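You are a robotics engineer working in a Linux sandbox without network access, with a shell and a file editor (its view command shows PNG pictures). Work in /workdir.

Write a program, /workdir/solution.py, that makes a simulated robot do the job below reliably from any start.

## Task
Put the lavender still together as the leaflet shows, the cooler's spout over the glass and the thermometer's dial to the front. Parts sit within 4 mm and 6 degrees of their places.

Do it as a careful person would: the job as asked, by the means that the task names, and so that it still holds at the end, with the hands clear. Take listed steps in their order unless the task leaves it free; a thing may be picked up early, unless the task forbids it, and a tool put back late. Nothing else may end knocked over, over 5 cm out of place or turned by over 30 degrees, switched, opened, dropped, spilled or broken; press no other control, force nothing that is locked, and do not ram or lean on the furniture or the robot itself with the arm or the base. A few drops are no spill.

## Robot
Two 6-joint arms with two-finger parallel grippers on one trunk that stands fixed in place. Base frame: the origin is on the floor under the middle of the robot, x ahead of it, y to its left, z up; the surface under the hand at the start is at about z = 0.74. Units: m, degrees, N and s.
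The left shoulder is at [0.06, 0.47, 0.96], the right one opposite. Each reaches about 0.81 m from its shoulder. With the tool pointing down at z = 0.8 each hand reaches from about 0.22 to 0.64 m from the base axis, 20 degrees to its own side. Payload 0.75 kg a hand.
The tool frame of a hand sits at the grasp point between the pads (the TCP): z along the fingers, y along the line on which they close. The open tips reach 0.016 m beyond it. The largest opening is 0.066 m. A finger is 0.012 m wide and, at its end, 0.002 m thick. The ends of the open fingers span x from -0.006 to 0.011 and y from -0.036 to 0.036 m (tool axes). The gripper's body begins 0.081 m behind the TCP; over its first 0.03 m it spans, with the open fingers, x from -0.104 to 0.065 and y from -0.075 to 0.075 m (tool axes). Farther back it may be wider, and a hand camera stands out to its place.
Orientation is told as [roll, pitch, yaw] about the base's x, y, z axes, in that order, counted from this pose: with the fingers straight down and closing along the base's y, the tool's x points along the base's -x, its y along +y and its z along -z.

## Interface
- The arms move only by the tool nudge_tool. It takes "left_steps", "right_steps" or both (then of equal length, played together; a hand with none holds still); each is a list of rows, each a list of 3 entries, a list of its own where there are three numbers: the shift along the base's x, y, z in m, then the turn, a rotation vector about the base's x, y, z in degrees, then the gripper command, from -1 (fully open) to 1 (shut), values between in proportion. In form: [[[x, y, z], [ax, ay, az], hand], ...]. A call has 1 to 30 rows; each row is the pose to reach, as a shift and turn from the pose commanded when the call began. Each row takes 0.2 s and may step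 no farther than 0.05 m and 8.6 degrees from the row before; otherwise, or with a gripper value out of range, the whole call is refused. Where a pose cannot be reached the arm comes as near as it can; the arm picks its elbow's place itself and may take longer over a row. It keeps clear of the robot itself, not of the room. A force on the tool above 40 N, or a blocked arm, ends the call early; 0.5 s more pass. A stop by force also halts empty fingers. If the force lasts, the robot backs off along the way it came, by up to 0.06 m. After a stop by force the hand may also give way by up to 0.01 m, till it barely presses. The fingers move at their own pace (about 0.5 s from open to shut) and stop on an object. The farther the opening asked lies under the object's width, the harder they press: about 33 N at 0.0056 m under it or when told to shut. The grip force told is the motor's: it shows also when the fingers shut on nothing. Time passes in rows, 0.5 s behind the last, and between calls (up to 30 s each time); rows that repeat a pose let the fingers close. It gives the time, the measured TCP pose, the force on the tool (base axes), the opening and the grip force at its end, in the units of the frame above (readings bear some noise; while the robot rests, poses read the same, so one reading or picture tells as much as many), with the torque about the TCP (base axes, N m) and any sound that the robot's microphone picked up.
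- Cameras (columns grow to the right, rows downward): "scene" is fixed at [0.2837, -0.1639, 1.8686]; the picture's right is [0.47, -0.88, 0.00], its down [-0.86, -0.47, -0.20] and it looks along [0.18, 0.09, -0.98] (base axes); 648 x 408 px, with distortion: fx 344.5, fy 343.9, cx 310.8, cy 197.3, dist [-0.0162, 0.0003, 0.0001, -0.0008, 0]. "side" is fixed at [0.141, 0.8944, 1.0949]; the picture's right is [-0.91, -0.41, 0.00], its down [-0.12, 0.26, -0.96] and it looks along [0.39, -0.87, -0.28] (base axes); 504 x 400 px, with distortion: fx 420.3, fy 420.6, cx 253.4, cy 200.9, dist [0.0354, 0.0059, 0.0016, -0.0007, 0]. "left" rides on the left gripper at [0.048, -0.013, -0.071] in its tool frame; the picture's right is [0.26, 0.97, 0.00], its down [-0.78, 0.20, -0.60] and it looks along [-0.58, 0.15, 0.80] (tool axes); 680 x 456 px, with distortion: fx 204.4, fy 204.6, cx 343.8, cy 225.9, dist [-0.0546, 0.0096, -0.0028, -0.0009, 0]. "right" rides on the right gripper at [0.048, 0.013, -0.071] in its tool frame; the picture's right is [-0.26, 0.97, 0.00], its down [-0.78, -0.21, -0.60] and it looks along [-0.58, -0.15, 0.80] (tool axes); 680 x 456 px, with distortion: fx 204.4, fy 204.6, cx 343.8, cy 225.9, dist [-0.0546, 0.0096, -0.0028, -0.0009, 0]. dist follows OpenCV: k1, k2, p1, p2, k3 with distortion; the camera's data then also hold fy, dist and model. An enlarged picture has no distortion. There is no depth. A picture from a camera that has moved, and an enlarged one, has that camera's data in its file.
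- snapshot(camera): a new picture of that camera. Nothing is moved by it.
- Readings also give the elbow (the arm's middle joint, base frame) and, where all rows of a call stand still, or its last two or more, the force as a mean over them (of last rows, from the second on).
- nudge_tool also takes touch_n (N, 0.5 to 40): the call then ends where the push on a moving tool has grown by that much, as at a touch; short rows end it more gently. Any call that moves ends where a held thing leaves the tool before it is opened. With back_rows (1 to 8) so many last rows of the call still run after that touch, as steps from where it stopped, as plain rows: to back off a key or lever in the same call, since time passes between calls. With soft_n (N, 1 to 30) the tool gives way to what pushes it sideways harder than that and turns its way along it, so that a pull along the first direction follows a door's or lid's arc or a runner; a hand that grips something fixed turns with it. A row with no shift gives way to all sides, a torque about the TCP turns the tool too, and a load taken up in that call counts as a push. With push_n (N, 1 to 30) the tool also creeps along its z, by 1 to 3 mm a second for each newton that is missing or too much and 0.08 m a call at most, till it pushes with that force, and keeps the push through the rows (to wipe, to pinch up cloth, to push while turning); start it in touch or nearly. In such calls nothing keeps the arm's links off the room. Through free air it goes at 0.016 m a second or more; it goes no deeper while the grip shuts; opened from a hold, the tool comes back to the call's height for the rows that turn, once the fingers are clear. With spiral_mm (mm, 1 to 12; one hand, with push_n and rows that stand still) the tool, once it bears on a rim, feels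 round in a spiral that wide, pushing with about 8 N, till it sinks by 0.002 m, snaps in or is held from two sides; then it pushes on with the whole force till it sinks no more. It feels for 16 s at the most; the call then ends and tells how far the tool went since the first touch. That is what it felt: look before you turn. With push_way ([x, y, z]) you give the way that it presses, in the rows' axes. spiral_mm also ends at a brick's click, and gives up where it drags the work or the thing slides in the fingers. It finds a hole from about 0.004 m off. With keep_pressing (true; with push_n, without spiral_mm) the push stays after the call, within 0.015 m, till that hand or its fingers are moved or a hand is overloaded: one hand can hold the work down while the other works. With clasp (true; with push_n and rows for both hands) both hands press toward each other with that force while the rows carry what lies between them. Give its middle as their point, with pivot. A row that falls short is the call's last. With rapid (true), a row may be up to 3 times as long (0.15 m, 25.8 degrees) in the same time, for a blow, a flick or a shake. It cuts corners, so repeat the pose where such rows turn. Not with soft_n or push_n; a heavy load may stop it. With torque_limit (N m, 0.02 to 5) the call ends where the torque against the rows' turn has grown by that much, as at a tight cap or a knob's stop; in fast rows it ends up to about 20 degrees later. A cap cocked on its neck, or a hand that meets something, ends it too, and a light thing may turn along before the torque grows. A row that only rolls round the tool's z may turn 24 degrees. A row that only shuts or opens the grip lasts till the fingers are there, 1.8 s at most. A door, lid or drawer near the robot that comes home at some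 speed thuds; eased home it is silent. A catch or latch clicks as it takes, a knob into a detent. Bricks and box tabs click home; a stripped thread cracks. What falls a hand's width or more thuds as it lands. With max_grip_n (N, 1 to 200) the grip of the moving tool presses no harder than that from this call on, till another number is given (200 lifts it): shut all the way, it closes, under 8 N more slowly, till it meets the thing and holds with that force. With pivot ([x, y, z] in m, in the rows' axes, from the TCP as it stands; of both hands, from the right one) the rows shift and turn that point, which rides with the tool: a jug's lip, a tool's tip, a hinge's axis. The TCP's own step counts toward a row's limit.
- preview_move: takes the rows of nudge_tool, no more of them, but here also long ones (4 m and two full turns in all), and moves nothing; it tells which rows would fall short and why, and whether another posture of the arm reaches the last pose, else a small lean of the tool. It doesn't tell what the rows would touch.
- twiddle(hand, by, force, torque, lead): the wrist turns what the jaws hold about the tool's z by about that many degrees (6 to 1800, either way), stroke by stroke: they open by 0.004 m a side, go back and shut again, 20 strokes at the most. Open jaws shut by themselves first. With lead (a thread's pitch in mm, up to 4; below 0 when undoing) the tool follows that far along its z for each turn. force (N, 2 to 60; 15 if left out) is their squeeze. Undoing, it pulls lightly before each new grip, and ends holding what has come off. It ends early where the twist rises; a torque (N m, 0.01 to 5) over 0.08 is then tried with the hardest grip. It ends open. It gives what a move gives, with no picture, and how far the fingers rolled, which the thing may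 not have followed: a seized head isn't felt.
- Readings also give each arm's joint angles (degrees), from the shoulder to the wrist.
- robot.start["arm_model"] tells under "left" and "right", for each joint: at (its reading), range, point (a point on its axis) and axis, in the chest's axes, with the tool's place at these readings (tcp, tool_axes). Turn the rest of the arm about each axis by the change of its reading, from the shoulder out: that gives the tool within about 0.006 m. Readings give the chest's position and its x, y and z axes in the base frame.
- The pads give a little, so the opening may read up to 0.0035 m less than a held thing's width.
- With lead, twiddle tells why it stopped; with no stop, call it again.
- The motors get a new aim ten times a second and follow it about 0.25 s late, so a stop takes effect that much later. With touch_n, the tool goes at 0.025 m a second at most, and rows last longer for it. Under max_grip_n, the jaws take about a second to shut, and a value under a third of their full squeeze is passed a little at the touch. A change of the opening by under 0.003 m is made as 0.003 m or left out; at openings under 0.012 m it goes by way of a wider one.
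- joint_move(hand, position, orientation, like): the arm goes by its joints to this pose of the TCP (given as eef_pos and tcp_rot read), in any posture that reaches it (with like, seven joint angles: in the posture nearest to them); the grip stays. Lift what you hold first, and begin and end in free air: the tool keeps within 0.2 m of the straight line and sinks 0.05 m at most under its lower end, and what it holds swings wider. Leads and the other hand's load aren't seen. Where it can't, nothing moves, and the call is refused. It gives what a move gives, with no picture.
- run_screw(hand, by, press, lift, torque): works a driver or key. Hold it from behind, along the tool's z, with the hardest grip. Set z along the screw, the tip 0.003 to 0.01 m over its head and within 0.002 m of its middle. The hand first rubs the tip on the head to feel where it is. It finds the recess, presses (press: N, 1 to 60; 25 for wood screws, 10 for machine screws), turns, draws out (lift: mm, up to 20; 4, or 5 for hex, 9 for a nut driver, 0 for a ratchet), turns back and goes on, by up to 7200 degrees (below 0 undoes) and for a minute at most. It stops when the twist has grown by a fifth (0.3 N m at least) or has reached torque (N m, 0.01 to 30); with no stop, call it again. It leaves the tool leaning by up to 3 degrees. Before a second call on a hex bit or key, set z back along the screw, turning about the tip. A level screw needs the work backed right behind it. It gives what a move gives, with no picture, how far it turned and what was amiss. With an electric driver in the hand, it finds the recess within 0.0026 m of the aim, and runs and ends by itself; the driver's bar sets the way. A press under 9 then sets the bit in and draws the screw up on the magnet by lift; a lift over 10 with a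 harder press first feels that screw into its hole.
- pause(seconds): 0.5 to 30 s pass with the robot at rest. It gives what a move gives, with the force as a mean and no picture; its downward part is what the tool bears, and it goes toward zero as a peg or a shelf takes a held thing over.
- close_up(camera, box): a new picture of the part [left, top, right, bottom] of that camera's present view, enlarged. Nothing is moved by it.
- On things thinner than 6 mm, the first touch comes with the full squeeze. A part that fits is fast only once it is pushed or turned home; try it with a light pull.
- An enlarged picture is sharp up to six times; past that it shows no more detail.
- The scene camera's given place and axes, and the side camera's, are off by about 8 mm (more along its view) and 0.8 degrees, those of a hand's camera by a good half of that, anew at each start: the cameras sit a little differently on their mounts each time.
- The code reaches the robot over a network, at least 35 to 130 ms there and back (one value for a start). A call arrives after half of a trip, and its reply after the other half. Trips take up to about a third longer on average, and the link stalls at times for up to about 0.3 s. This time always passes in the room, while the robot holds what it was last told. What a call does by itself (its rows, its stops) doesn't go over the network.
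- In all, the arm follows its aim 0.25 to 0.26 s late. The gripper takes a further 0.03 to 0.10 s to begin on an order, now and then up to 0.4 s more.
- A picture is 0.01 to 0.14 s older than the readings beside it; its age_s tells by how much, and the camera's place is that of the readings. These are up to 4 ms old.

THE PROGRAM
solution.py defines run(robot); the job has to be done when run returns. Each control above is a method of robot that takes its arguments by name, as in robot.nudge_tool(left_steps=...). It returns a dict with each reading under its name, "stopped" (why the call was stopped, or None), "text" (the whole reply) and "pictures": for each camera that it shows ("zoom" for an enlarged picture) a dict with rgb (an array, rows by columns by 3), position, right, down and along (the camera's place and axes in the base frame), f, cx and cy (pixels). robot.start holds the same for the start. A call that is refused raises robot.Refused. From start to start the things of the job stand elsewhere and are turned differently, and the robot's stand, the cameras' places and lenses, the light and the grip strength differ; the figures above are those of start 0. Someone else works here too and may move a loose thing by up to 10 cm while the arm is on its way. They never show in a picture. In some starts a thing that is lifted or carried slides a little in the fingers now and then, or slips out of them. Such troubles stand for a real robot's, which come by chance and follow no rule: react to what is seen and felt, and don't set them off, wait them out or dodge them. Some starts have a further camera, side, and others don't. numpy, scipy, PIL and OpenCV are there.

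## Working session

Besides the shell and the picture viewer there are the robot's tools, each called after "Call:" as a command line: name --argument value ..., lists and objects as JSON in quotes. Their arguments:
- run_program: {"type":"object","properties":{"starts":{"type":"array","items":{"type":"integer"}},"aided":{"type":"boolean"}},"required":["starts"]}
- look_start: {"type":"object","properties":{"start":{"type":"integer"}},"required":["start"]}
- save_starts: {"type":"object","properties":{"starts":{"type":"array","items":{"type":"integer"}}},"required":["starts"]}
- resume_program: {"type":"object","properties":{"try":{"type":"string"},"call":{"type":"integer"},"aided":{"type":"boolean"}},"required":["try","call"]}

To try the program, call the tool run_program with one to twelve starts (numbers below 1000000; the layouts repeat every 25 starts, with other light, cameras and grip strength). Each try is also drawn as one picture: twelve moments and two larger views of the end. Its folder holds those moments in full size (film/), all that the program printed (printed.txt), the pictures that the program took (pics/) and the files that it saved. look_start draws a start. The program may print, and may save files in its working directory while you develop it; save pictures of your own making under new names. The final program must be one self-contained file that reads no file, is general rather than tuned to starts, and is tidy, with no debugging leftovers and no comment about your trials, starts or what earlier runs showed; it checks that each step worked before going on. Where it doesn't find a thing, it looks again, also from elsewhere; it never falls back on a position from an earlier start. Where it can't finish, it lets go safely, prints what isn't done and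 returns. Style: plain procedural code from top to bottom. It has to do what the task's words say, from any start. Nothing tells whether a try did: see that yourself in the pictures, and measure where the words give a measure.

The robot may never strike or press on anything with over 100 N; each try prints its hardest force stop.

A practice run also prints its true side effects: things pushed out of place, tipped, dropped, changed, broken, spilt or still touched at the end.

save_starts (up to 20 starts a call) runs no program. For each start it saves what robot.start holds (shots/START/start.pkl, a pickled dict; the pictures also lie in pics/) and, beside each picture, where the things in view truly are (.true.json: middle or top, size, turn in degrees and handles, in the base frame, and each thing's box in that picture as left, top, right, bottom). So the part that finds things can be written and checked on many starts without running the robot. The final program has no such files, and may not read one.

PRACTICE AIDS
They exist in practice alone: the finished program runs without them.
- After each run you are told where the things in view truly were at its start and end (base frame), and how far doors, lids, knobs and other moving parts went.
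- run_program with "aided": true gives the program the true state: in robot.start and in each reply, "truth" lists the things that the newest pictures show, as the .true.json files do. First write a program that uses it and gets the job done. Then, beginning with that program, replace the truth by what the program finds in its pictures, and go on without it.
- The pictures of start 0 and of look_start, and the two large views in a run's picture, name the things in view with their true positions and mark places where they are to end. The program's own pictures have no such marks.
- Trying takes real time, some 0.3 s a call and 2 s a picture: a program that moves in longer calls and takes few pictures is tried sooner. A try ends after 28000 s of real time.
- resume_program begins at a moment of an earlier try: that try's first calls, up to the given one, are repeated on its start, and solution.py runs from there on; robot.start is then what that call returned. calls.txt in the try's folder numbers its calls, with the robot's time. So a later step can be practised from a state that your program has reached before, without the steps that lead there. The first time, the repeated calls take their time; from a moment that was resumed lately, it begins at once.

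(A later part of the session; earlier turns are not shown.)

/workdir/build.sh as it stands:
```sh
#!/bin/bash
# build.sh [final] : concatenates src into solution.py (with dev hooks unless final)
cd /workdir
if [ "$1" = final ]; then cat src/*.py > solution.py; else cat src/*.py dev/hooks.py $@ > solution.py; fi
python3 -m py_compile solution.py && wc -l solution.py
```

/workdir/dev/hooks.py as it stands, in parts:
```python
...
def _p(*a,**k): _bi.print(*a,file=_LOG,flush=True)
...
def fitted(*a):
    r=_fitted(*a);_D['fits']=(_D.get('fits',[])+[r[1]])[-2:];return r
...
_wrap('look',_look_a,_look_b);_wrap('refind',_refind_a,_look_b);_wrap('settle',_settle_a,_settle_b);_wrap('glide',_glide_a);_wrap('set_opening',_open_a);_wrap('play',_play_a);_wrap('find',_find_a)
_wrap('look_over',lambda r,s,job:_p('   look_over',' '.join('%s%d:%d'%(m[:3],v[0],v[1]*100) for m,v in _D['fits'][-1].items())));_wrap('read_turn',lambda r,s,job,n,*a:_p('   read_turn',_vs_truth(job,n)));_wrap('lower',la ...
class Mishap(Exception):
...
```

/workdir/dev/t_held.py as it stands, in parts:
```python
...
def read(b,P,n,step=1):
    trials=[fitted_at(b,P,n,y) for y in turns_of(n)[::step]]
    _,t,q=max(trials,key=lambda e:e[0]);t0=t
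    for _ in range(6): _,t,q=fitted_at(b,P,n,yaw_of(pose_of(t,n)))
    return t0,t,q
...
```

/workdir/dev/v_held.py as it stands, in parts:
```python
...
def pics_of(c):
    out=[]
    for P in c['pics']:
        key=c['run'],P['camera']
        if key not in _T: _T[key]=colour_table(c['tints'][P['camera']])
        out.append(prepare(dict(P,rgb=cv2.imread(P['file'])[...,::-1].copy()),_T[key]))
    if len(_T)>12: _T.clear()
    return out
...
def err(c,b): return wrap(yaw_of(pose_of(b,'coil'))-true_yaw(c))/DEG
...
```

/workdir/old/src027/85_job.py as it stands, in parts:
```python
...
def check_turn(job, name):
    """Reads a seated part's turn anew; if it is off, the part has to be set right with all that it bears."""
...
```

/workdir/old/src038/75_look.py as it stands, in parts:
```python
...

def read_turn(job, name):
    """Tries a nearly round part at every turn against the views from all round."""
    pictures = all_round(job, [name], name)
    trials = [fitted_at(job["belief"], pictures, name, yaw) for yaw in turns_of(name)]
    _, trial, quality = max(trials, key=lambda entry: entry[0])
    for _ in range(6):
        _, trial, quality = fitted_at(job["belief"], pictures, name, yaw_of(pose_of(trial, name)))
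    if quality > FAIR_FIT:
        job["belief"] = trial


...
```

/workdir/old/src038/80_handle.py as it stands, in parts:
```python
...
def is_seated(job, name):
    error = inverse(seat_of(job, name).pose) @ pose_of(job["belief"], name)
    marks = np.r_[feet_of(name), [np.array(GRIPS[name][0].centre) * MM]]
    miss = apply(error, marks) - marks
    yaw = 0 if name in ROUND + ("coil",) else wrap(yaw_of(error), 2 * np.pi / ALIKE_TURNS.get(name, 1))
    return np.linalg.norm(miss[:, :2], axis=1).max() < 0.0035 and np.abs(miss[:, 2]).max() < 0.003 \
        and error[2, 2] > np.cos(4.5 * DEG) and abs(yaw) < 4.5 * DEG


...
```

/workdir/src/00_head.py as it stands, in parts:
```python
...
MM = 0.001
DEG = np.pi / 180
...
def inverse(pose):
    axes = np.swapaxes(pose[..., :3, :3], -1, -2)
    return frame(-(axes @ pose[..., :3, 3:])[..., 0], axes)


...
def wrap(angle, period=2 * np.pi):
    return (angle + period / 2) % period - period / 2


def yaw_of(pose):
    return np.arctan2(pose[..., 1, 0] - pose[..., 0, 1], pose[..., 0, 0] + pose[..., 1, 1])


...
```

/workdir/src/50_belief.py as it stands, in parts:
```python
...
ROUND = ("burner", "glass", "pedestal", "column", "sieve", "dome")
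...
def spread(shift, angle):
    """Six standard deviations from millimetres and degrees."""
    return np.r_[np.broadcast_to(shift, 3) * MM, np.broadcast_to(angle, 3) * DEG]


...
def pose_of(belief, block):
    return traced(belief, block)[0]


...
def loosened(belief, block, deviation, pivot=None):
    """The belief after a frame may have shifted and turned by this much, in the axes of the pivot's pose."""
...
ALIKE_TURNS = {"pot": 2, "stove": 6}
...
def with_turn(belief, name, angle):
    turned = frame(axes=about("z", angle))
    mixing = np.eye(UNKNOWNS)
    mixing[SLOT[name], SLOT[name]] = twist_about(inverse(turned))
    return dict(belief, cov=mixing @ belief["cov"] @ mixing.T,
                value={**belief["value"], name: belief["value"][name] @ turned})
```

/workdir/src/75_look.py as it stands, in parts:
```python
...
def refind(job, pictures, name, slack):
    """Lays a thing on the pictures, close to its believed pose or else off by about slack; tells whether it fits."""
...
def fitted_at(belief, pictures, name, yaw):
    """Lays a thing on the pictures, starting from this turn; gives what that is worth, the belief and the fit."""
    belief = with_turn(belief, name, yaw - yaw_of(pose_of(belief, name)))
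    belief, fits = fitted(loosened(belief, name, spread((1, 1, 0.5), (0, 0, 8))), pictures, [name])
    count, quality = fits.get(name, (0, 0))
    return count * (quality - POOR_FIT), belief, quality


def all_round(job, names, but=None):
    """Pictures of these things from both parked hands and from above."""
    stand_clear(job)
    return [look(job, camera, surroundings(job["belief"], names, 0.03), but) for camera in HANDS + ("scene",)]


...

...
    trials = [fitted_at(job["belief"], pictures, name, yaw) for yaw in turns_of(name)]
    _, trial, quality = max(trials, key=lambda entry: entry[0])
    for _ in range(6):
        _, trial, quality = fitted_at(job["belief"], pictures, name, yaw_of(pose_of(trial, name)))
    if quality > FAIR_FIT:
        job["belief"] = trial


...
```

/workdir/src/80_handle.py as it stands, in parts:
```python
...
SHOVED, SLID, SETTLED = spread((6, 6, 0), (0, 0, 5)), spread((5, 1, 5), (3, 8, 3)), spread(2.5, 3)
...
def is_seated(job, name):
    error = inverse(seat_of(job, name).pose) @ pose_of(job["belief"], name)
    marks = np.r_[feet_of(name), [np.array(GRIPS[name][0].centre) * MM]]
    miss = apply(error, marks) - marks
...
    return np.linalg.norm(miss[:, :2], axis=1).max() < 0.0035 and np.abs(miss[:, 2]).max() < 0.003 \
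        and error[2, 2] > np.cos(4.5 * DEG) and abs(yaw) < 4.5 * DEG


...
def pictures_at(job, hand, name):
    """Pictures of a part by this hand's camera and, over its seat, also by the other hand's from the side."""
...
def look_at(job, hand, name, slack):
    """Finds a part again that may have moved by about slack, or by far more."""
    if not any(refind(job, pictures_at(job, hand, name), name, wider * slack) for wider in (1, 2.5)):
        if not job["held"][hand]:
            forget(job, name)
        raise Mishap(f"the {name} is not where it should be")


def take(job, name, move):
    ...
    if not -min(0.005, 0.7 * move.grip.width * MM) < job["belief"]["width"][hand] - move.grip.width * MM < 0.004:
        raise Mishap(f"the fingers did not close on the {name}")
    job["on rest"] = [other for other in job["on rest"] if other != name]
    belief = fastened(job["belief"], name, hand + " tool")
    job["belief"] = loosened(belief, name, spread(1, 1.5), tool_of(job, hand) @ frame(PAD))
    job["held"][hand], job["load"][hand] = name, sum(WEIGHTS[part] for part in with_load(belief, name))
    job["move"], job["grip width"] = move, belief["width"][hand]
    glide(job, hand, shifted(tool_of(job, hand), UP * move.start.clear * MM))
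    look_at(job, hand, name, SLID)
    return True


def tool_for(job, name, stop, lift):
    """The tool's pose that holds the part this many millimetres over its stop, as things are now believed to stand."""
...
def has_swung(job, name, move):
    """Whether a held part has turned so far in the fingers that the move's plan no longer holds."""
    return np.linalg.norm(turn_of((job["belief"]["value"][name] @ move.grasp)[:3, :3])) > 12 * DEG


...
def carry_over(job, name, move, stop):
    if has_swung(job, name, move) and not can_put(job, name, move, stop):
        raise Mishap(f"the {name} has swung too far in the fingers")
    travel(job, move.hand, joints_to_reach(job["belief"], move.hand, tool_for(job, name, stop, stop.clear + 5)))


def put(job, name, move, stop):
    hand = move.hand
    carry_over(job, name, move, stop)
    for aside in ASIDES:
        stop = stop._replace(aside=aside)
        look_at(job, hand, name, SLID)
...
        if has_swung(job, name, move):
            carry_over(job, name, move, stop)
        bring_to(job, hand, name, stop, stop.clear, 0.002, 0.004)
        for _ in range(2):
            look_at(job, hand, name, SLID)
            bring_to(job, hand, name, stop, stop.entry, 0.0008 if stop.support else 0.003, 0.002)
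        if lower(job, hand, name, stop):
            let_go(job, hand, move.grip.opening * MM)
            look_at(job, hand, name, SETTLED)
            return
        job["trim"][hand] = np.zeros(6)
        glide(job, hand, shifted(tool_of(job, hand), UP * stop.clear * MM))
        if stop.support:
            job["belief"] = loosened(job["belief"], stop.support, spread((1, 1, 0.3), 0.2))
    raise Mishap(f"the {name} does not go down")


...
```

```bash
cd /workdir; python3 - <<'E'
def sub(f,a,b):
    s=open(f).read();assert s.count(a)==1,(f,a);open(f,'w').write(s.replace(a,b))
sub('src/75_look.py','''def read_turn(job, name):
    """Tries a nearly round part at every turn against the views from all round."""
    pictures = all_round(job, [name], name)
''','''def read_turn(job, name, pictures=None):
    """Tries a nearly round part at every turn against these pictures, or else the views from all round."""
    pictures = pictures or all_round(job, [name], name)
''')
sub('src/80_handle.py','''        look_at(job, hand, name, SLID)
        if has_swung(job, name, move):
''','''        look_at(job, hand, name, SLID)
        if name == "coil" and stop.support:  # its turn shows best from the side, and the bucket will hide it
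            read_turn(job, name, pictures_at(job, hand, name))
        if has_swung(job, name, move):
''')
sub('src/80_handle.py','''    yaw = 0 if name in ROUND + ("coil",) else wrap(yaw_of(error), 2 * np.pi / ALIKE_TURNS.get(name, 1))
''','''    any_turn = name in ROUND or name == "coil" and "pipe" in job["done"]
    yaw = 0 if any_turn else wrap(yaw_of(error), 2 * np.pi / ALIKE_TURNS.get(name, 1))
''')
sub('dev/hooks.py',"lambda r,s,job,n:_p('   read_turn'","lambda r,s,job,n,*a:_p('   read_turn'")
E
grep -n "(0, 0, 0.105)\|\"coil\"" src/*.py | cut -c1-150
cat > dev/t_gross.py <<'E'
exec(open('/workdir/dev/v_held.py').read().split("\nif __name__")[0])
part=int(sys.argv[1])
H=[c for c in C if c['kind']=='held'];H=[c for k,c in enumerate(H) if k==0 or H[k-1]['run']!=c['run']]
for k,c in enumerate(H[part::2]):
    P=pics_of(c);off=(90,-90,180,25,-45,135,-15,0)[k%8]
    job={'belief':with_turn(c['belief'],'coil',off*DEG),'held':c['held']}
    ok=[refind(job,P,'coil',SLID) for _ in range(2)];e=err(c,job['belief'])
    read_turn(job,'coil',P);e2=err(c,job['belief'])
    for _ in range(3): refind(job,P,'coil',SLID)
    d=inverse(pose_of(c['belief'],'coil'))@pose_of(job['belief'],'coil')
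    print(c['run'],off,ok,'refound %.0f read %.1f later %.1f'%(e,e2,err(c,job['belief'])),d[:3,3]/MM,flush=True)
E
(timeout 500 python3 dev/t_gross.py 0 > /tmp/a.txt 2>&1 &  timeout 500 python3 dev/t_gross.py 1 > /tmp/b.txt 2>&1; wait); cat /tmp/a.txt /tmp/b.txt | sort
```

```text
src/10_shapes.py:48:    "coil": [("round", "copper", hoop(20.2, 27.3, 0, 5)),
src/10_shapes.py:73:           "coil": 1.0, "sieve": 0.4, "dome": 0.8, "pipe": 0.6, "dial": 0.3, "rest": 1.4}
src/60_plan.py:21:    "coil": [Grip((0, 0, 96), "z", 0, 22, 42, (0, 30, 70))],
src/60_plan.py:32:    "coil": [Grip((0, 0, 45), "z", 0, 53, 66, (20, 50, 130))],
src/75_look.py:7:SEARCH_ORDER = ["board", "rest", "pot", "bucket", "dome", "stove", "pedestal", "coil", "column", "burner", "sieve",
src/75_look.py:80:    if name in STEPS and STEPS[name][0] in known and (name != "pipe" or "coil" in known):
src/75_look.py:134:        if name in ("pot", "bucket", "stove", "coil") or name == "dial" and upright:
src/75_look.py:135:            trial = (best_screwed if name == "coil" and not upright else best_turned)(trial, close, name)
src/80_handle.py:15:    "coil": ("bucket", (0, 0, 10), 10, 90),
src/80_handle.py:32:        head, tail = apply(pose_of(belief, "dome"), (0, 0, 0.0857)), apply(pose_of(belief, "coil"), (0, 0, 0.105))
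src/80_handle.py:68:    any_turn = name in ROUND or name == "coil" and "pipe" in job["done"]
src/80_handle.py:206:        if name == "coil" and stop.support:  # its turn shows best from the side, and the bucket will hide it
src/85_job.py:102:    if name in ("bucket", "coil") and is_upright(job["belief"], name) and not over_seat(job, name):
022_start27 90 [np.True_, np.True_] refound 91 read 1.0 later 0.3 [-0.29  0.05  0.22]
022_start31 90 [np.True_, np.True_] refound 91 read 5.7 later 4.1 [-0.44  0.41  0.39]
022_start38 -90 [np.True_, np.True_] refound -87 read -5.1 later -3.5 [ 0.19 -0.02 -0.16]
022_start47 -90 [np.True_, np.True_] refound -88 read -3.4 later -2.3 [ 0.3  -0.    0.04]
023_start30 180 [np.True_, np.True_] refound -177 read -126.2 later -126.1 [ 1.09 -0.2  -3.63]
023_start33 180 [np.True_, np.True_] refound -176 read 163.8 later 162.1 [ 0.94 -0.7   3.91]
023_start39 25 [np.True_, np.True_] refound 21 read 1.5 later 0.9 [ 0.13 -0.03  0.08]
023_start40 25 [np.True_, np.True_] refound 22 read 1.9 later 1.4 [0.11 0.28 0.31]
023_start41 -45 [np.True_, np.True_] refound -46 read -2.2 later -1.8 [-0.15  0.55  0.3 ]
023_start42 -45 [np.True_, np.True_] refound -48 read -1.3 later -0.7 [-0.41  0.19  0.36]
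023_start44 135 [np.True_, np.True_] refound 134 read -162.2 later -161.4 [ 0.03  0.32 -4.43]
023_start45 135 [np.True_, np.True_] refound 132 read 13.9 later 11.3 [0.17 0.05 0.31]
023_start46 -15 [np.True_, np.True_] refound -12 read 1.4 later 0.5 [ 0.38 -0.71 -0.1 ]
023_start48 -15 [np.True_, np.True_] refound -12 read 0.6 later 0.4 [-0.1  -0.19  0.14]
023_start49 0 [np.True_, np.True_] refound 2 read 0.7 later 0.2 [-0.71  0.57  0.28]
023_start61 0 [np.True_, np.True_] refound -0 read 0.7 later 0.6 [ 0.18 -0.07  0.1 ]
027_start62 90 [np.True_, np.True_] refound 92 read 6.5 later 4.0 [ 0.3  -0.13  0.12]
027_start63 90 [np.True_, np.True_] refound 90 read 9.0 later 6.0 [0.09 0.27 0.34]
027_start64 -90 [np.True_, np.True_] refound -89 read -5.0 later -3.3 [0.1  0.36 0.15]
027_start65 -90 [np.True_, np.True_] refound -90 read -6.1 later -4.7 [0.02 0.12 0.01]
027_start66 180 [np.True_, np.True_] refound 177 read 123.9 later 123.7 [ 1.75 -0.78  3.63]
027_start67 180 [np.True_, np.True_] refound 179 read 113.2 later 112.9 [0.47 0.33 3.45]
027_start68 25 [np.True_, np.True_] refound 25 read 3.8 later 3.1 [ 0.08 -0.37  0.13]
027_start69 25 [np.True_, np.True_] refound 24 read 3.1 later 2.3 [0.22 0.07 0.19]
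027_start70 -45 [np.True_, np.True_] refound -45 read -1.8 later -1.1 [0.21 0.05 0.14]
027_start71 -45 [np.True_, np.True_] refound -43 read -1.1 later -1.3 [-0.16  0.3   0.05]
027_start72 135 [np.True_, np.True_] refound 132 read 13.6 later 9.5 [0.13 0.41 0.57]
027_start73 135 [np.True_, np.True_] refound 139 read 49.9 later 47.2 [ 0.63 -0.6   1.07]
028_start74 -15 [np.True_, np.True_] refound -10 read -0.2 later -0.0 [-0.39  0.5   0.21]
028_start75 -15 [np.True_, np.True_] refound -12 read 0.6 later 0.7 [0.21 0.07 0.05]
028_start76 0 [np.True_, np.True_] refound -1 read -0.0 later -0.1 [0.35 0.02 0.17]
028_start77 0 [np.True_, np.True_] refound 1 read 1.5 later 0.8 [ 0.73 -0.2  -0.08]
028_start78 90 [np.True_, np.True_] refound 89 read 7.5 later 4.5 [0.15 0.15 0.29]
028_start79 90 [np.True_, np.True_] refound 92 read 8.4 later 6.2 [ 0.99 -0.43  0.08]
028_start81 -90 [np.True_, np.True_] refound -89 read -1.7 later -0.5 [ 0.38 -0.15 -0.01]
028_start82 -90 [np.True_, np.True_] refound -92 read -3.8 later -1.9 [0.02 0.07 0.07]
028_start83 180 [np.True_, np.True_] refound -179 read -95.1 later -93.6 [ 0.08  0.37 -2.51]
028_start84 180 [np.True_, np.True_] refound -177 read 152.6 later 152.8 [ 1.45 -0.68  4.09]
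028_start85 25 [np.True_, np.True_] refound 26 read 0.2 later 0.6 [-0.88  0.33  0.3 ]
029_start86 25 [np.True_, np.True_] refound 24 read 1.9 later 1.4 [ 0.27 -0.1   0.17]
029_start87 -45 [np.True_, np.True_] refound -44 read -0.7 later -0.3 [0.33 0.3  0.14]
029_start88 -45 [np.True_, np.True_] refound -46 read -2.7 later -1.3 [0.01 0.17 0.21]
029_start89 135 [np.True_, np.True_] refound 134 read -93.9 later -93.6 [-0.07  0.03 -2.57]
032_start110 135 [np.True_, np.True_] refound 141 read 39.8 later 37.4 [0.34 0.72 1.13]
032_start28 -15 [np.True_, np.True_] refound -12 read 0.5 later 0.7 [-0.07  0.18  0.16]
032_start86 -15 [np.True_, np.True_] refound -14 read 0.5 later 0.7 [0.07 0.05 0.17]
```

```bash
cd /workdir; python3 - <<'E'
def sub(f,a,b):
    s=open(f).read();assert s.count(a)==1,(f,a);open(f,'w').write(s.replace(a,b))
sub('src/75_look.py','''    belief, fits = fitted(loosened(belief, name, spread((1, 1, 0.5), (0, 0, 8))), pictures, [name])
''','''    slack = spread((1, 1, 3), (1, 1, 8)) if belief["parent"][name] else spread((1, 1, 0.5), (0, 0, 8))
    belief, fits = fitted(loosened(belief, name, slack), pictures, [name])
''')
E
time (timeout 560 python3 dev/t_gross.py 0 > /tmp/a.txt 2>&1 &  timeout 560 python3 dev/t_gross.py 1 > /tmp/b.txt 2>&1; wait); cat /tmp/a.txt /tmp/b.txt | sort | sed 's/np.True_/T/g'
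```

```text
022_start27 90 [T, T] refound 91 read 0.1 later 0.1 [-0.26  0.02  0.21]
022_start31 90 [T, T] refound 91 read -0.4 later -0.5 [-0.85  0.88  0.35]
022_start38 -90 [T, T] refound -87 read 1.5 later 1.8 [0.14 0.03 0.01]
022_start47 -90 [T, T] refound -88 read -1.3 later -0.8 [ 0.13 -0.04  0.08]
023_start30 180 [T, T] refound -177 read 0.5 later 0.4 [ 0.35 -0.05  0.09]
023_start33 180 [T, T] refound -176 read 4.8 later 4.7 [-0.14  0.05  0.19]
023_start39 25 [T, T] refound 21 read 0.6 later 0.4 [ 0.1  -0.03  0.09]
023_start40 25 [T, T] refound 22 read 1.9 later 1.3 [0.11 0.24 0.3 ]
023_start41 -45 [T, T] refound -46 read -0.3 later -0.6 [-0.11  0.46  0.35]
023_start42 -45 [T, T] refound -48 read 1.8 later 1.4 [-0.05 -0.16  0.4 ]
023_start44 135 [T, T] refound 134 read 0.1 later -0.0 [0.22 0.12 0.23]
023_start45 135 [T, T] refound 132 read 1.5 later 1.3 [0.18 0.02 0.05]
023_start46 -15 [T, T] refound -12 read 1.5 later 0.8 [ 0.32 -0.71 -0.1 ]
023_start48 -15 [T, T] refound -12 read 0.3 later 0.3 [-0.06 -0.19  0.12]
023_start49 0 [T, T] refound 2 read 0.4 later 0.0 [-0.66  0.56  0.26]
023_start61 0 [T, T] refound -0 read 0.4 later 0.5 [ 0.18 -0.06  0.1 ]
027_start62 90 [T, T] refound 92 read 1.8 later 1.5 [ 0.27 -0.13  0.03]
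027_start63 90 [T, T] refound 90 read 2.7 later 2.3 [0.1  0.19 0.22]
027_start64 -90 [T, T] refound -89 read -2.2 later -1.7 [-0.43  0.75  0.3 ]
027_start65 -90 [T, T] refound -90 read 1.1 later 0.9 [-0.17  0.17  0.2 ]
027_start66 180 [T, T] refound 177 read 2.2 later 1.4 [ 0.95 -0.54  0.18]
027_start67 180 [T, T] refound 179 read -0.3 later -0.6 [0.33 0.14 0.13]
027_start68 25 [T, T] refound 25 read 1.2 later 1.0 [ 0.12 -0.29  0.05]
027_start69 25 [T, T] refound 24 read 1.6 later 1.1 [0.25 0.11 0.15]
027_start70 -45 [T, T] refound -45 read -0.5 later -0.4 [0.14 0.09 0.17]
027_start71 -45 [T, T] refound -43 read -1.4 later -1.4 [-0.16  0.31  0.06]
027_start72 135 [T, T] refound 132 read 1.9 later 1.5 [0.21 0.25 0.32]
027_start73 135 [T, T] refound 139 read 0.4 later 0.7 [ 0.37 -0.08  0.04]
028_start74 -15 [T, T] refound -10 read 0.3 later 0.3 [-0.44  0.53  0.23]
028_start75 -15 [T, T] refound -12 read 1.1 later 0.9 [0.18 0.03 0.05]
028_start76 0 [T, T] refound -1 read 0.7 later 0.4 [0.35 0.04 0.18]
028_start77 0 [T, T] refound 1 read 0.4 later 0.2 [ 0.73 -0.21 -0.09]
028_start78 90 [T, T] refound 89 read 1.8 later 1.3 [0.24 0.12 0.18]
028_start79 90 [T, T] refound 92 read 4.1 later 3.5 [ 0.83 -0.39 -0.  ]
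028_start81 -90 [T, T] refound -89 read 1.5 later 1.6 [ 0.46 -0.19  0.03]
028_start82 -90 [T, T] refound -92 read -0.4 later -0.5 [-0.05  0.13  0.13]
028_start83 180 [T, T] refound -179 read 0.1 later -0.1 [0.14 0.28 0.16]
028_start84 180 [T, T] refound -177 read 5.1 later 5.3 [-0.88  0.36  0.29]
028_start85 25 [T, T] refound 26 read -0.1 later 0.5 [-1.1   0.38  0.32]
029_start86 25 [T, T] refound 24 read 1.1 later 1.0 [ 0.31 -0.1   0.14]
029_start87 -45 [T, T] refound -44 read -0.0 later 0.1 [0.28 0.33 0.17]
029_start88 -45 [T, T] refound -46 read -0.3 later -0.1 [-0.09  0.17  0.26]
029_start89 135 [T, T] refound 134 read -0.0 later 0.0 [0.02 0.06 0.1 ]
032_start110 135 [T, T] refound 141 read 1.8 later 1.5 [0.45 0.38 0.29]
032_start28 -15 [T, T] refound -12 read 0.9 later 0.8 [0.   0.18 0.12]
032_start86 -15 [T, T] refound -14 read 0.9 later 1.0 [0.03 0.05 0.18]
real	6m27.861s
user	12m42.627s
sys	0m1.277s
```

```bash
cd /workdir; python3 - <<'E'
def sub(f,a,b):
    s=open(f).read();assert s.count(a)==1,(f,a);open(f,'w').write(s.replace(a,b))
sub('src/80_handle.py','''        if name == "coil" and stop.support:  # its turn shows best from the side, and the bucket will hide it
            read_turn(job, name, pictures_at(job, hand, name))
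''','''        if name == "coil" and stop.support:
            check_turn(job, name, move, stop)
''')
sub('src/80_handle.py','''def put(job, name, move, stop):
''','''def check_turn(job, name, move, stop):
    """Reads a held part's turn from the side, before its socket hides it; after a large correction, does so again."""
    for _ in range(3):
        believed = pose_of(job["belief"], name)
        read_turn(job, name, pictures_at(job, move.hand, name))
        if abs(yaw_of(inverse(believed) @ pose_of(job["belief"], name))) < 10 * DEG:
            return
        carry_over(job, name, move, stop)


def put(job, name, move, stop):
''')
E
./build.sh; python3 -c "import ast;ast.parse(open('solution.py').read())"; tail -3 solution.py | cut -c1-100
```

```text
2146 solution.py
        import traceback;_p(traceback.format_exc());print(traceback.format_exc()[-400:])
    print('END',_D['calls'],'calls',_D['pics'],'pics %.0fs cpu %.0fs'%(_time.time()-_D['t0'],_time.p
    _pickle.dump({'looks':_D['looks'],'servo':_D['servo'],'tints':{c:colour_cast(p) for c,p in robot
```

Call:
run_program --starts '[122,123,124,135]' --aided true

```text
start 122: the program ran to its end; ended at 1121 s after 674 calls; force stops 0; side effects: none; picture: runs/039_start122/film.png
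truly, at the start (base frame, m): spirit burner middle [0.66, 0.389, 0.761], turned -92.0 degrees; stove ring middle [0.441, 0.415, 0.769], turned -85.0 degrees; still pot middle [0.375, 0.261, 0.784], turned 20.0 degrees; still column middle [0.534, 0.285, 0.765], turned -73.0 degrees; lavender sieve middle [0.518, -0.49, 0.771], turned -100.0 degrees; onion dome middle [0.65, 0.275, 0.783], turned -117.0 degrees; catch glass middle [0.543, -0.373, 0.766], turned -122.0 degrees; cooler pedestal middle [0.412, -0.324, 0.777], turned -86.0 degrees; cooler bucket middle [0.578, -0.241, 0.782], turned -72.0 degrees; cooling coil middle [0.325, -0.372, 0.792], turned -66.0 degrees; swan neck pipe middle [0.783, -0.268, 0.821], turned -71.0 degrees; dial thermometer middle [0.74, -0.144, 0.788], turned -71.0 degrees
truly, at the end (base frame, m): spirit burner middle [0.531, 0.085, 0.777], turned -102.0 degrees; stove ring middle [0.53, 0.086, 0.785], turned -90.0 degrees; still pot middle [0.531, 0.085, 0.85], turned 90.0 degrees; still column middle [0.531, 0.085, 0.911], turned -63.0 degrees; lavender sieve middle [0.53, 0.086, 0.926], turned -49.0 degrees; onion dome middle [0.53, 0.085, 0.971], turned -116.0 degrees; catch glass middle [0.469, -0.084, 0.782], turned -122.0 degrees; cooler pedestal middle [0.531, -0.085, 0.793], turned -105.0 degrees; cooler bucket middle [0.519, -0.085, 0.867], turned -90.0 degrees; cooling coil middle [0.531, -0.084, 0.887], turned -90.0 degrees; swan neck pipe middle [0.53, 0.001, 0.994], turned -89.0 degrees; dial thermometer middle [0.529, 0.085, 1.057], turned -91.0 degrees
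Mishap: the bucket slipped out of the fingers
The still is put together.
END 674 calls 345 pics 1708s cpu 266s

start 123: the program ran to its end; ended at 1105 s after 636 calls; force stops 0; side effects: none; picture: runs/039_start123/film.png
truly, at the start (base frame, m): spirit burner middle [0.711, 0.407, 0.761], turned -79.0 degrees; stove ring middle [0.46, 0.387, 0.769], turned -82.0 degrees; still pot middle [0.371, 0.243, 0.784], turned 14.0 degrees; still column middle [0.563, 0.392, 0.765], turned -96.0 degrees; lavender sieve middle [0.464, -0.45, 0.771], turned -61.0 degrees; onion dome middle [0.61, 0.286, 0.783], turned -59.0 degrees; catch glass middle [0.483, -0.341, 0.766], turned -117.0 degrees; cooler pedestal middle [0.572, -0.373, 0.777], turned -75.0 degrees; cooler bucket middle [0.4, -0.229, 0.782], turned -90.0 degrees; cooling coil middle [0.367, -0.333, 0.792], turned -100.0 degrees; swan neck pipe middle [0.703, -0.353, 0.821], turned -79.0 degrees; dial thermometer middle [0.677, -0.224, 0.788], turned -79.0 degrees
truly, at the end (base frame, m): spirit burner middle [0.53, 0.085, 0.777], turned -88.0 degrees; stove ring middle [0.53, 0.086, 0.785], turned -90.0 degrees; still pot middle [0.531, 0.086, 0.85], turned 90.0 degrees; still column middle [0.531, 0.086, 0.911], turned -86.0 degrees; lavender sieve middle [0.531, 0.085, 0.926], turned -21.0 degrees; onion dome middle [0.531, 0.086, 0.971], turned -48.0 degrees; catch glass middle [0.467, -0.086, 0.782], turned -103.0 degrees; cooler pedestal middle [0.53, -0.085, 0.793], turned -74.0 degrees; cooler bucket middle [0.52, -0.084, 0.867], turned -90.0 degrees; cooling coil middle [0.53, -0.085, 0.887], turned -90.0 degrees; swan neck pipe middle [0.531, 0.0, 0.994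], turned -90.0 degrees; dial thermometer middle [0.53, 0.085, 1.057], turned -89.0 degrees
Mishap: the bucket slipped out of the fingers
The still is put together.
END 636 calls 337 pics 1670s cpu 283s

start 124: the program ran to its end; ended at 967 s after 585 calls; force stops 0; side effects: none; picture: runs/039_start124/film.png
truly, at the start (base frame, m): spirit burner middle [0.657, 0.403, 0.761], turned -78.0 degrees; stove ring middle [0.372, 0.388, 0.769], turned -60.0 degrees; still pot middle [0.341, 0.221, 0.784], turned -31.0 degrees; still column middle [0.525, 0.439, 0.765], turned -109.0 degrees; lavender sieve middle [0.404, -0.475, 0.771], turned -63.0 degrees; onion dome middle [0.538, 0.259, 0.783], turned -87.0 degrees; catch glass middle [0.561, -0.371, 0.766], turned -94.0 degrees; cooler pedestal middle [0.479, -0.337, 0.777], turned -52.0 degrees; cooler bucket middle [0.548, -0.232, 0.782], turned -95.0 degrees; cooling coil middle [0.328, -0.336, 0.792], turned -99.0 degrees; swan neck pipe middle [0.693, -0.367, 0.821], turned -110.0 degrees; dial thermometer middle [0.738, -0.244, 0.788], turned -110.0 degrees
truly, at the end (base frame, m): spirit burner middle [0.531, 0.084, 0.777], turned -98.0 degrees; stove ring middle [0.531, 0.085, 0.785], turned -30.0 degrees; still pot middle [0.531, 0.086, 0.85], turned -90.0 degrees; still column middle [0.531, 0.085, 0.911], turned -99.0 degrees; lavender sieve middle [0.529, 0.086, 0.926], turned -21.0 degrees; onion dome middle [0.53, 0.085, 0.971], turned -56.0 degrees; catch glass middle [0.469, -0.084, 0.782], turned -74.0 degrees; cooler pedestal middle [0.531, -0.085, 0.793], turned -63.0 degrees; cooler bucket middle [0.52, -0.085, 0.867], turned -89.0 degrees; cooling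 coil middle [0.532, -0.085, 0.887], turned -90.0 degrees; swan neck pipe middle [0.532, 0.0, 0.994], turned -90.0 degrees; dial thermometer middle [0.531, 0.084, 1.057], turned -91.0 degrees
The still is put together.
END 585 calls 303 pics 1479s cpu 234s

start 135: the program ran to its end; ended at 996 s after 585 calls; force stops 0; side effects: none; picture: runs/039_start135/film.png
truly, at the start (base frame, m): spirit burner middle [0.678, 0.329, 0.761], turned -108.0 degrees; stove ring middle [0.396, 0.414, 0.769], turned -85.0 degrees; still pot middle [0.388, 0.243, 0.784], turned 15.0 degrees; still column middle [0.552, 0.391, 0.765], turned -75.0 degrees; lavender sieve middle [0.452, -0.377, 0.771], turned -77.0 degrees; onion dome middle [0.562, 0.28, 0.783], turned -66.0 degrees; catch glass middle [0.578, -0.425, 0.766], turned -97.0 degrees; cooler pedestal middle [0.583, -0.304, 0.777], turned -122.0 degrees; cooler bucket middle [0.412, -0.241, 0.782], turned -110.0 degrees; cooling coil middle [0.36, -0.353, 0.792], turned -64.0 degrees; swan neck pipe middle [0.683, -0.255, 0.821], turned -94.0 degrees; dial thermometer middle [0.692, -0.125, 0.788], turned -94.0 degrees; pipe rest middle [0.684, -0.238, 0.79], turned -94.0 degrees
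truly, at the end (base frame, m): spirit burner middle [0.531, 0.086, 0.777], turned -115.0 degrees; stove ring middle [0.53, 0.085, 0.785], turned -90.0 degrees; still pot middle [0.531, 0.085, 0.85], turned 90.0 degrees; still column middle [0.531, 0.085, 0.911], turned -65.0 degrees; onion dome middle [0.531, 0.085, 0.971], turned -48.0 degrees; catch glass middle [0.469, -0.084, 0.782], turned -87.0 degrees; cooler pedestal middle [0.531, -0.084, 0.793], turned -122.0 degrees; cooler bucket middle [0.519, -0.085, 0.867], turned -90.0 degrees; cooling coil middle [0.53, -0.084, 0.887], turned -92.0 degrees; swan neck pipe middle [0.531, 0.001, 0.994], turned -90.0 degrees; dial thermometer middle [0.531, 0.086, 1.057], turned -89.0 degrees
The still is put together.
END 585 calls 310 pics 1558s cpu 247s
```

```bash
cd /workdir; for s in 122 123 124 135; do echo == $s; grep "read_turn coil\|seated coil\|take coil\|MISHAP" runs/039_start$s/log.txt | cut -c1-160; done; for s in 122 123; do echo == $s; grep -B14 -A22 "MISHAP" runs/039_start$s/log.txt | cut -c1-170; done
```

```text
== 122
   MISHAP 283 the bucket slipped out of the fingers
   read_turn coil at [ 329.9 -369.5    0.2] tilt 0.0 yaw 25 | est-true [4.9 2.5 0.7] foot 0 tilt 0 yaw 24.0
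   seated coil False [-204.6 -287.5  -94.9]
[388 963s] take coil
   read_turn coil at [534.6 -83.5 192.6] tilt 0.7 yaw 0 | est-true [3.1 3.7 0.1] foot 192 tilt 0 yaw 1.0
   seated coil True [-0.3  0.6 -0.2]
== 123
   MISHAP 237 the bucket slipped out of the fingers
   read_turn coil at [ 367.7 -329.3    0.4] tilt 0.0 yaw -10 | est-true [0.8 3.7 0.9] foot 0 tilt 0 yaw -10.0
   seated coil False [-163.8 -249.   -94.4]
[367 967s] take coil
   read_turn coil at [528.6 -79.3 187.9] tilt 0.6 yaw 2 | est-true [-1.6  5.2 -0.6] foot 188 tilt 0 yaw 1.0
   seated coil True [-1.3  0.4 -0. ]
== 124
   read_turn coil at [ 331.3 -334.1    0.2] tilt 0.0 yaw -10 | est-true [3.3 1.9 0.7] foot 0 tilt 0 yaw -9.0
   seated coil False [-203.2 -251.7  -94.6]
[313 753s] take coil
   read_turn coil at [533.1 -81.9 190.1] tilt 0.3 yaw 1 | est-true [ 3.   2.3 -0.4] foot 190 tilt 0 yaw 1.0
   seated coil True [-0.3  0.2 -0.3]
== 135
   read_turn coil at [ 359.7 -349.1   -0.1] tilt 0.0 yaw 27 | est-true [-0.3  3.9  0.4] foot 0 tilt 0 yaw 26.0
   seated coil False [-169.8 -267.9  -95.3]
[326 817s] take coil
   read_turn coil at [534.3 -83.2 191.6] tilt 1.4 yaw 0 | est-true [0.2 3.4 0.1] foot 191 tilt 1 yaw -1.0
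   seated coil True [-0.7 -0.5 -0.2]
== 122
   glide miss [-0.6 -1.5 -0.3] F [-5.1, -1.4, -0.5]
   settle 1: 1.6,-0.2 -> 0.7,0.9  trim [0.05, 0.01, -0.04, -0.04, -0.06, 0.1]
   look158 right boa101:72 res26:87 gla24:40 pip29:86 | tool [0.5 0.1 0.1]
     refind 219 near 0.70 far 0.70
       bucket at [ 592.4 -234.2    0.2] tilt 0.0 yaw 18 | est-true [4.4 3.5 0.7] foot 0 tilt 0 yaw 18.0
   settle 0: 0.7,0.9 -> 0.7,0.9  trim [0.05, 0.01, -0.04, -0.04, -0.06, 0.1]
   opening 0.0 -> 3.1 force 32.7
   glide miss [-1.5  0.4 -3.2] F [3.6, 1.4, -3.4]
   look159 right boa147:74 res18:88 gla87:64 sto14:56 ped23:35 pot18:74 pip60:79 | tool [ 0.  -0.1 -0. ]
     refind 199 near 0.67 far 0.64 inhand [-0.1  0.2  0.4] [-2.5 -0.7 -0.8]
       bucket at [ 588.2 -231.2   29.8] tilt 2.5 yaw 20 | est-true [3.9 3.4 0.6] foot 25 tilt 4 yaw 20.0
[281 636s] put bucket
   STOPPED nudge_tool stopped in row 9 (right hand): the held thing left the tool; the commanded pose is now the measured one | t: 417.4 left_eef_pos: [0.1707, 0.2102, 1.
[283 641s] forget bucket
   MISHAP 283 the bucket slipped out of the fingers
[283 641s] free_hands
   opening 20.0 -> 20.1 force 0.0
   glide miss [-0.4 -0.  -3.4] F [-3.9, -1.9, -3.5]
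   opening 66.0 -> 66.0 force 0.1
[287 649s] look_over
   look160 left boa350:59 res74:87 bur12:31 gla127:64 sto167:42 ped71:66 pot205:85 pip62:76 dia42:79 | tool [-0.  -0.2  0. ]
   look161 right boa347:64 res43:88 gla134:65 sto130:40 ped71:81 pot144:73 col59:65 dom65:70 dia54:81 | tool [ 0.   0.2 -0.1]
   look162 scene boa476:77 gla113:74 sto72:51 ped62:78 pot198:75
   look_over gla373:68 sto373:44 ped207:74 pot547:78
[290 652s] take_stock
   find bucket True bucket at [ 542.8 -295.2   41.4] tilt 86.8 yaw -72 | est-true [4.  3.9 1.5] foot -21 tilt 87 yaw 256.0
[295 672s] go_to_see
   look168 right boa207:72 res20:88 gla122:66 ped36:72 buc95:66 coi19:88 sie32:57 pip50:83 | tool [-0.1  0.1 -0. ]
   find bucket True bucket at [ 542.8 -295.2   40.3] tilt 87.0 yaw -72 | est-true [4.  3.9 0.2] foot -21 tilt 87 yaw 256.0
[301 701s] search_with_hands
   seated bucket False [   8.1 -214.   -44.9]
[301 702s] resting_places bucket
[301 728s] take bucket
   plan right 3.8 az45 t79 r73 -> az40 t30 r0 pedestal [533.8 -81.1 825.1]
   look175 right boa13:89 res38:88 sie61:67 pip47:85 dia23:52 | tool [ 0.1  1.  -0.2]
     refind 165 near 0.77 far 0.77
       bucket at [ 543.  -295.8   39.9] tilt 87.0 yaw -72 | est-true [ 4.1  3.3 -0.2] foot -21 tilt 87 yaw 256.0
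== 123
   glide miss [-0.  -1.6 -0.2] F [-2.6, -2.1, -1.7]
   settle 1: 1.6,-0.2 -> 1.0,-0.4  trim [0.05, 0.01, -0.02, 0.07, -0.05, -0.04]
   look134 right boa27:51 res92:88 bur1:84 gla44:63 sto46:57 ped4:88 pot46:75 col9:59 pip29:79 dia44:72 | tool [-0.2  0.1  0.3]
     refind 200 near 0.74 far 0.74
       bucket at [ 410.3 -223.2    0.2] tilt 0.1 yaw 1 | est-true [-0.3  5.7  0.7] foot 0 tilt 0 yaw 0.0
   settle 3: 1.0,-0.1 -> 0.7,0.8  trim [0.03, 0.06, 0.05, 0.12, -0.04, -0.01]
   opening 0.0 -> 3.0 force 32.9
   glide miss [-1.   0.1 -2.9] F [0.5, 1.6, -5.4]
   look135 right res85:89 sto3:53 pot11:69 pip46:80 dia39:69 | tool [ 0.1  0.1 -0.1]
     refind 176 near 0.72 far 0.73 inhand [-0.  -0.2  0. ] [-3.2 -0.9 -3.8]
       bucket at [ 408.1 -218.4   30.8] tilt 2.1 yaw 6 | est-true [-0.   5.8  0.6] foot 28 tilt 3 yaw 6.0
[235 556s] put bucket
   STOPPED nudge_tool stopped in row 12 (right hand): the held thing left the tool; the commanded pose is now the measured one | t: 374.9 left_eef_pos: [0.1706, 0.2101, 1
[237 563s] forget bucket
   MISHAP 237 the bucket slipped out of the fingers
[237 563s] free_hands
   opening 20.0 -> 20.1 force 0.0
   glide miss [-0.7  0.6 -4.2] F [1.3, 1.8, -1.3]
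   opening 66.0 -> 65.7 force 0.1
[241 573s] look_over
   look136 left boa424:67 res64:88 bur14:33 gla131:38 sto165:51 ped72:69 pot205:85 pip65:80 dia46:76 | tool [-0.2  0.1 -0.3]
   look137 right boa334:68 bur14:31 gla133:47 sto137:46 ped71:80 pot152:78 dom92:82 | tool [0.3 0.2 0.7]
   look138 scene boa340:79 res2:86 gla107:37 sto53:44 ped42:84 pot141:78 dom8:83
   look_over gla370:43 sto348:46 ped184:76 pot504:80
[244 576s] take_stock
   find bucket True bucket at [322.6 -54.9  39.1] tilt 86.9 yaw -20 | est-true [-1.6  4.8 -0.7] foot -34 tilt 87 yaw -70.0
[249 600s] go_to_see
   look144 right boa109:63 res59:88 sto45:66 pot53:70 buc95:67 col23:71 coi51:51 dom26:77 pip34:69 dia30:60 | tool [-0.1 -0.2  0.4]
   find bucket True bucket at [321.6 -55.9  39.9] tilt 86.7 yaw -20 | est-true [-2.9  3.6  0.2] foot -34 tilt 87 yaw -70.0
[255 630s] search_with_hands
   seated bucket False [-206.8   24.7  -44.8]
[255 631s] resting_places bucket
[255 660s] take bucket
   plan left 3.4 az-102 t79 r-73 -> az-120 t29 r0 None [310. -20. 740.]
   look151 left res16:71 gla39:54 sto3:86 ped23:85 pot34:87 coi42:52 sie20:79 pip33:84 | tool [ 0.8 -0.5 -0.2]
     refind 136 near 0.62 far 0.62
       bucket at [322.8 -54.8  39.3] tilt 87.1 yaw -20 | est-true [-1.2  4.9 -0.7] foot -34 tilt 87 yaw -70.0
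```

```bash
cd /workdir; grep -h -o "the [a-z]* slipped" runs/0[23]*/printed.txt | sort | uniq -c; grep "slipped" runs/0[23]*/printed.txt | sed 's/runs\///; s/\/printed.txt:Mishap: the//; s/ slipped.*//' | tr '\n' ';'; echo; cat runs/038_start122/printed.txt runs/038_start123/printed.txt; for s in 122 123; do for r in 038 039; do echo $r $s; grep -n "" runs/${r}_start$s/calls.txt | sed -n "$([ $s = 122 ] && echo 279,286 || echo 233,240)p" | cut -c1-110; done; done
```

```text
     10 the bucket slipped
     10 the burner slipped
     16 the coil slipped
      4 the column slipped
      8 the dial slipped
      9 the dome slipped
      1 the glass slipped
      5 the pedestal slipped
      5 the pipe slipped
      8 the pot slipped
      3 the rest slipped
      5 the sieve slipped
      5 the stove slipped
020_start26 burner;020_start26 burner;020_start26 coil;020_start34 rest;023_start30 pot;023_start40 pot;023_start61 pot;023_start61 sieve;027_start62 dome;027_start62 pipe;027_start63 pedestal;027_start63 bucket;027_start63 pipe;027_start64 burner;027_start64 bucket;027_start64 pipe;027_start65 pedestal;027_start65 dome;027_start65 dial;027_start66 dome;027_start66 rest;027_start66 dial;027_start67 burner;027_start67 coil;027_start67 pipe;027_start68 bucket;027_start68 column;027_start69 bucket;027_start69 sieve;027_start69 dial;027_start70 burner;027_start70 burner;027_start70 stove;027_start70 coil;027_start70 dial;027_start71 stove;027_start71 dome;027_start72 coil;027_start72 pipe;027_start73 burner;027_start73 coil;027_start73 dial;028_start74 stove;028_start74 column;028_start74 sieve;028_start75 burner;028_start75 rest;028_start75 dial;028_start76 pedestal;028_start76 pot;028_start76 dome;028_start77 pot;028_start77 coil;028_start77 sieve;028_start77 coil;028_start78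 pot;028_start78 bucket;028_start78 coil;028_start78 dome;028_start79 burner;028_start79 bucket;028_start79 coil;028_start80 glass;028_start81 coil;028_start81 coil;028_start81 sieve;028_start81 dome;028_start82 pedestal;028_start82 bucket;028_start82 column;028_start83 pedestal;028_start83 coil;028_start83 dome;028_start84 burner;028_start84 bucket;028_start84 dial;028_start85 stove;028_start85 column;028_start85 dial;029_start86 coil;029_start87 coil;029_start88 pot;029_start88 coil;029_start89 coil;031_start113 pot;038_start119 stove;038_start140 dome;039_start122 bucket;039_start123 bucket;
The still is put together.
The still is put together.
038 122
279:279 449.0 s nudge_tool
280:280 450.3 s nudge_tool
281:281 450.4 s snapshot
282:282 450.6 s close_up
283:283 453.9 s nudge_tool
284:284 454.0 s snapshot
285:285 454.3 s close_up
286:286 456.8 s nudge_tool
039 122
279:279 411.4 s nudge_tool
280:280 414.1 s nudge_tool
281:281 414.2 s snapshot
282:282 417.4 s nudge_tool
283:283 418.2 s joint_move
284:284 419.9 s nudge_tool
285:285 423.3 s nudge_tool
286:286 428.4 s nudge_tool
038 123
233:233 382.4 s nudge_tool
234:234 385.2 s nudge_tool
235:235 385.3 s snapshot
236:236 390.5 s nudge_tool
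237:237 390.6 s snapshot
238:238 390.8 s close_up
239:239 393.8 s nudge_tool
240:240 393.9 s snapshot
039 123
233:233 367.9 s nudge_tool
234:234 370.6 s nudge_tool
235:235 370.7 s snapshot
236:236 374.9 s nudge_tool
237:237 375.7 s joint_move
238:238 377.9 s nudge_tool
239:239 381.3 s nudge_tool
240:240 385.9 s nudge_tool
```

```bash
cd /workdir; ./build.sh final; awk 'length>120' solution.py; python3 -m pyflakes solution.py 2>&1 | head; grep -c "_D\[" solution.py; grep -n "truth\|open(" solution.py; md5sum solution.py; cp solution.py old/solution040.py; cp -r src old/src040
```

```text
2062 solution.py
python3.13: No module named pyflakes
0
c48d7f06e75e5ff9fa0424a6d2d1c06a  solution.py
```

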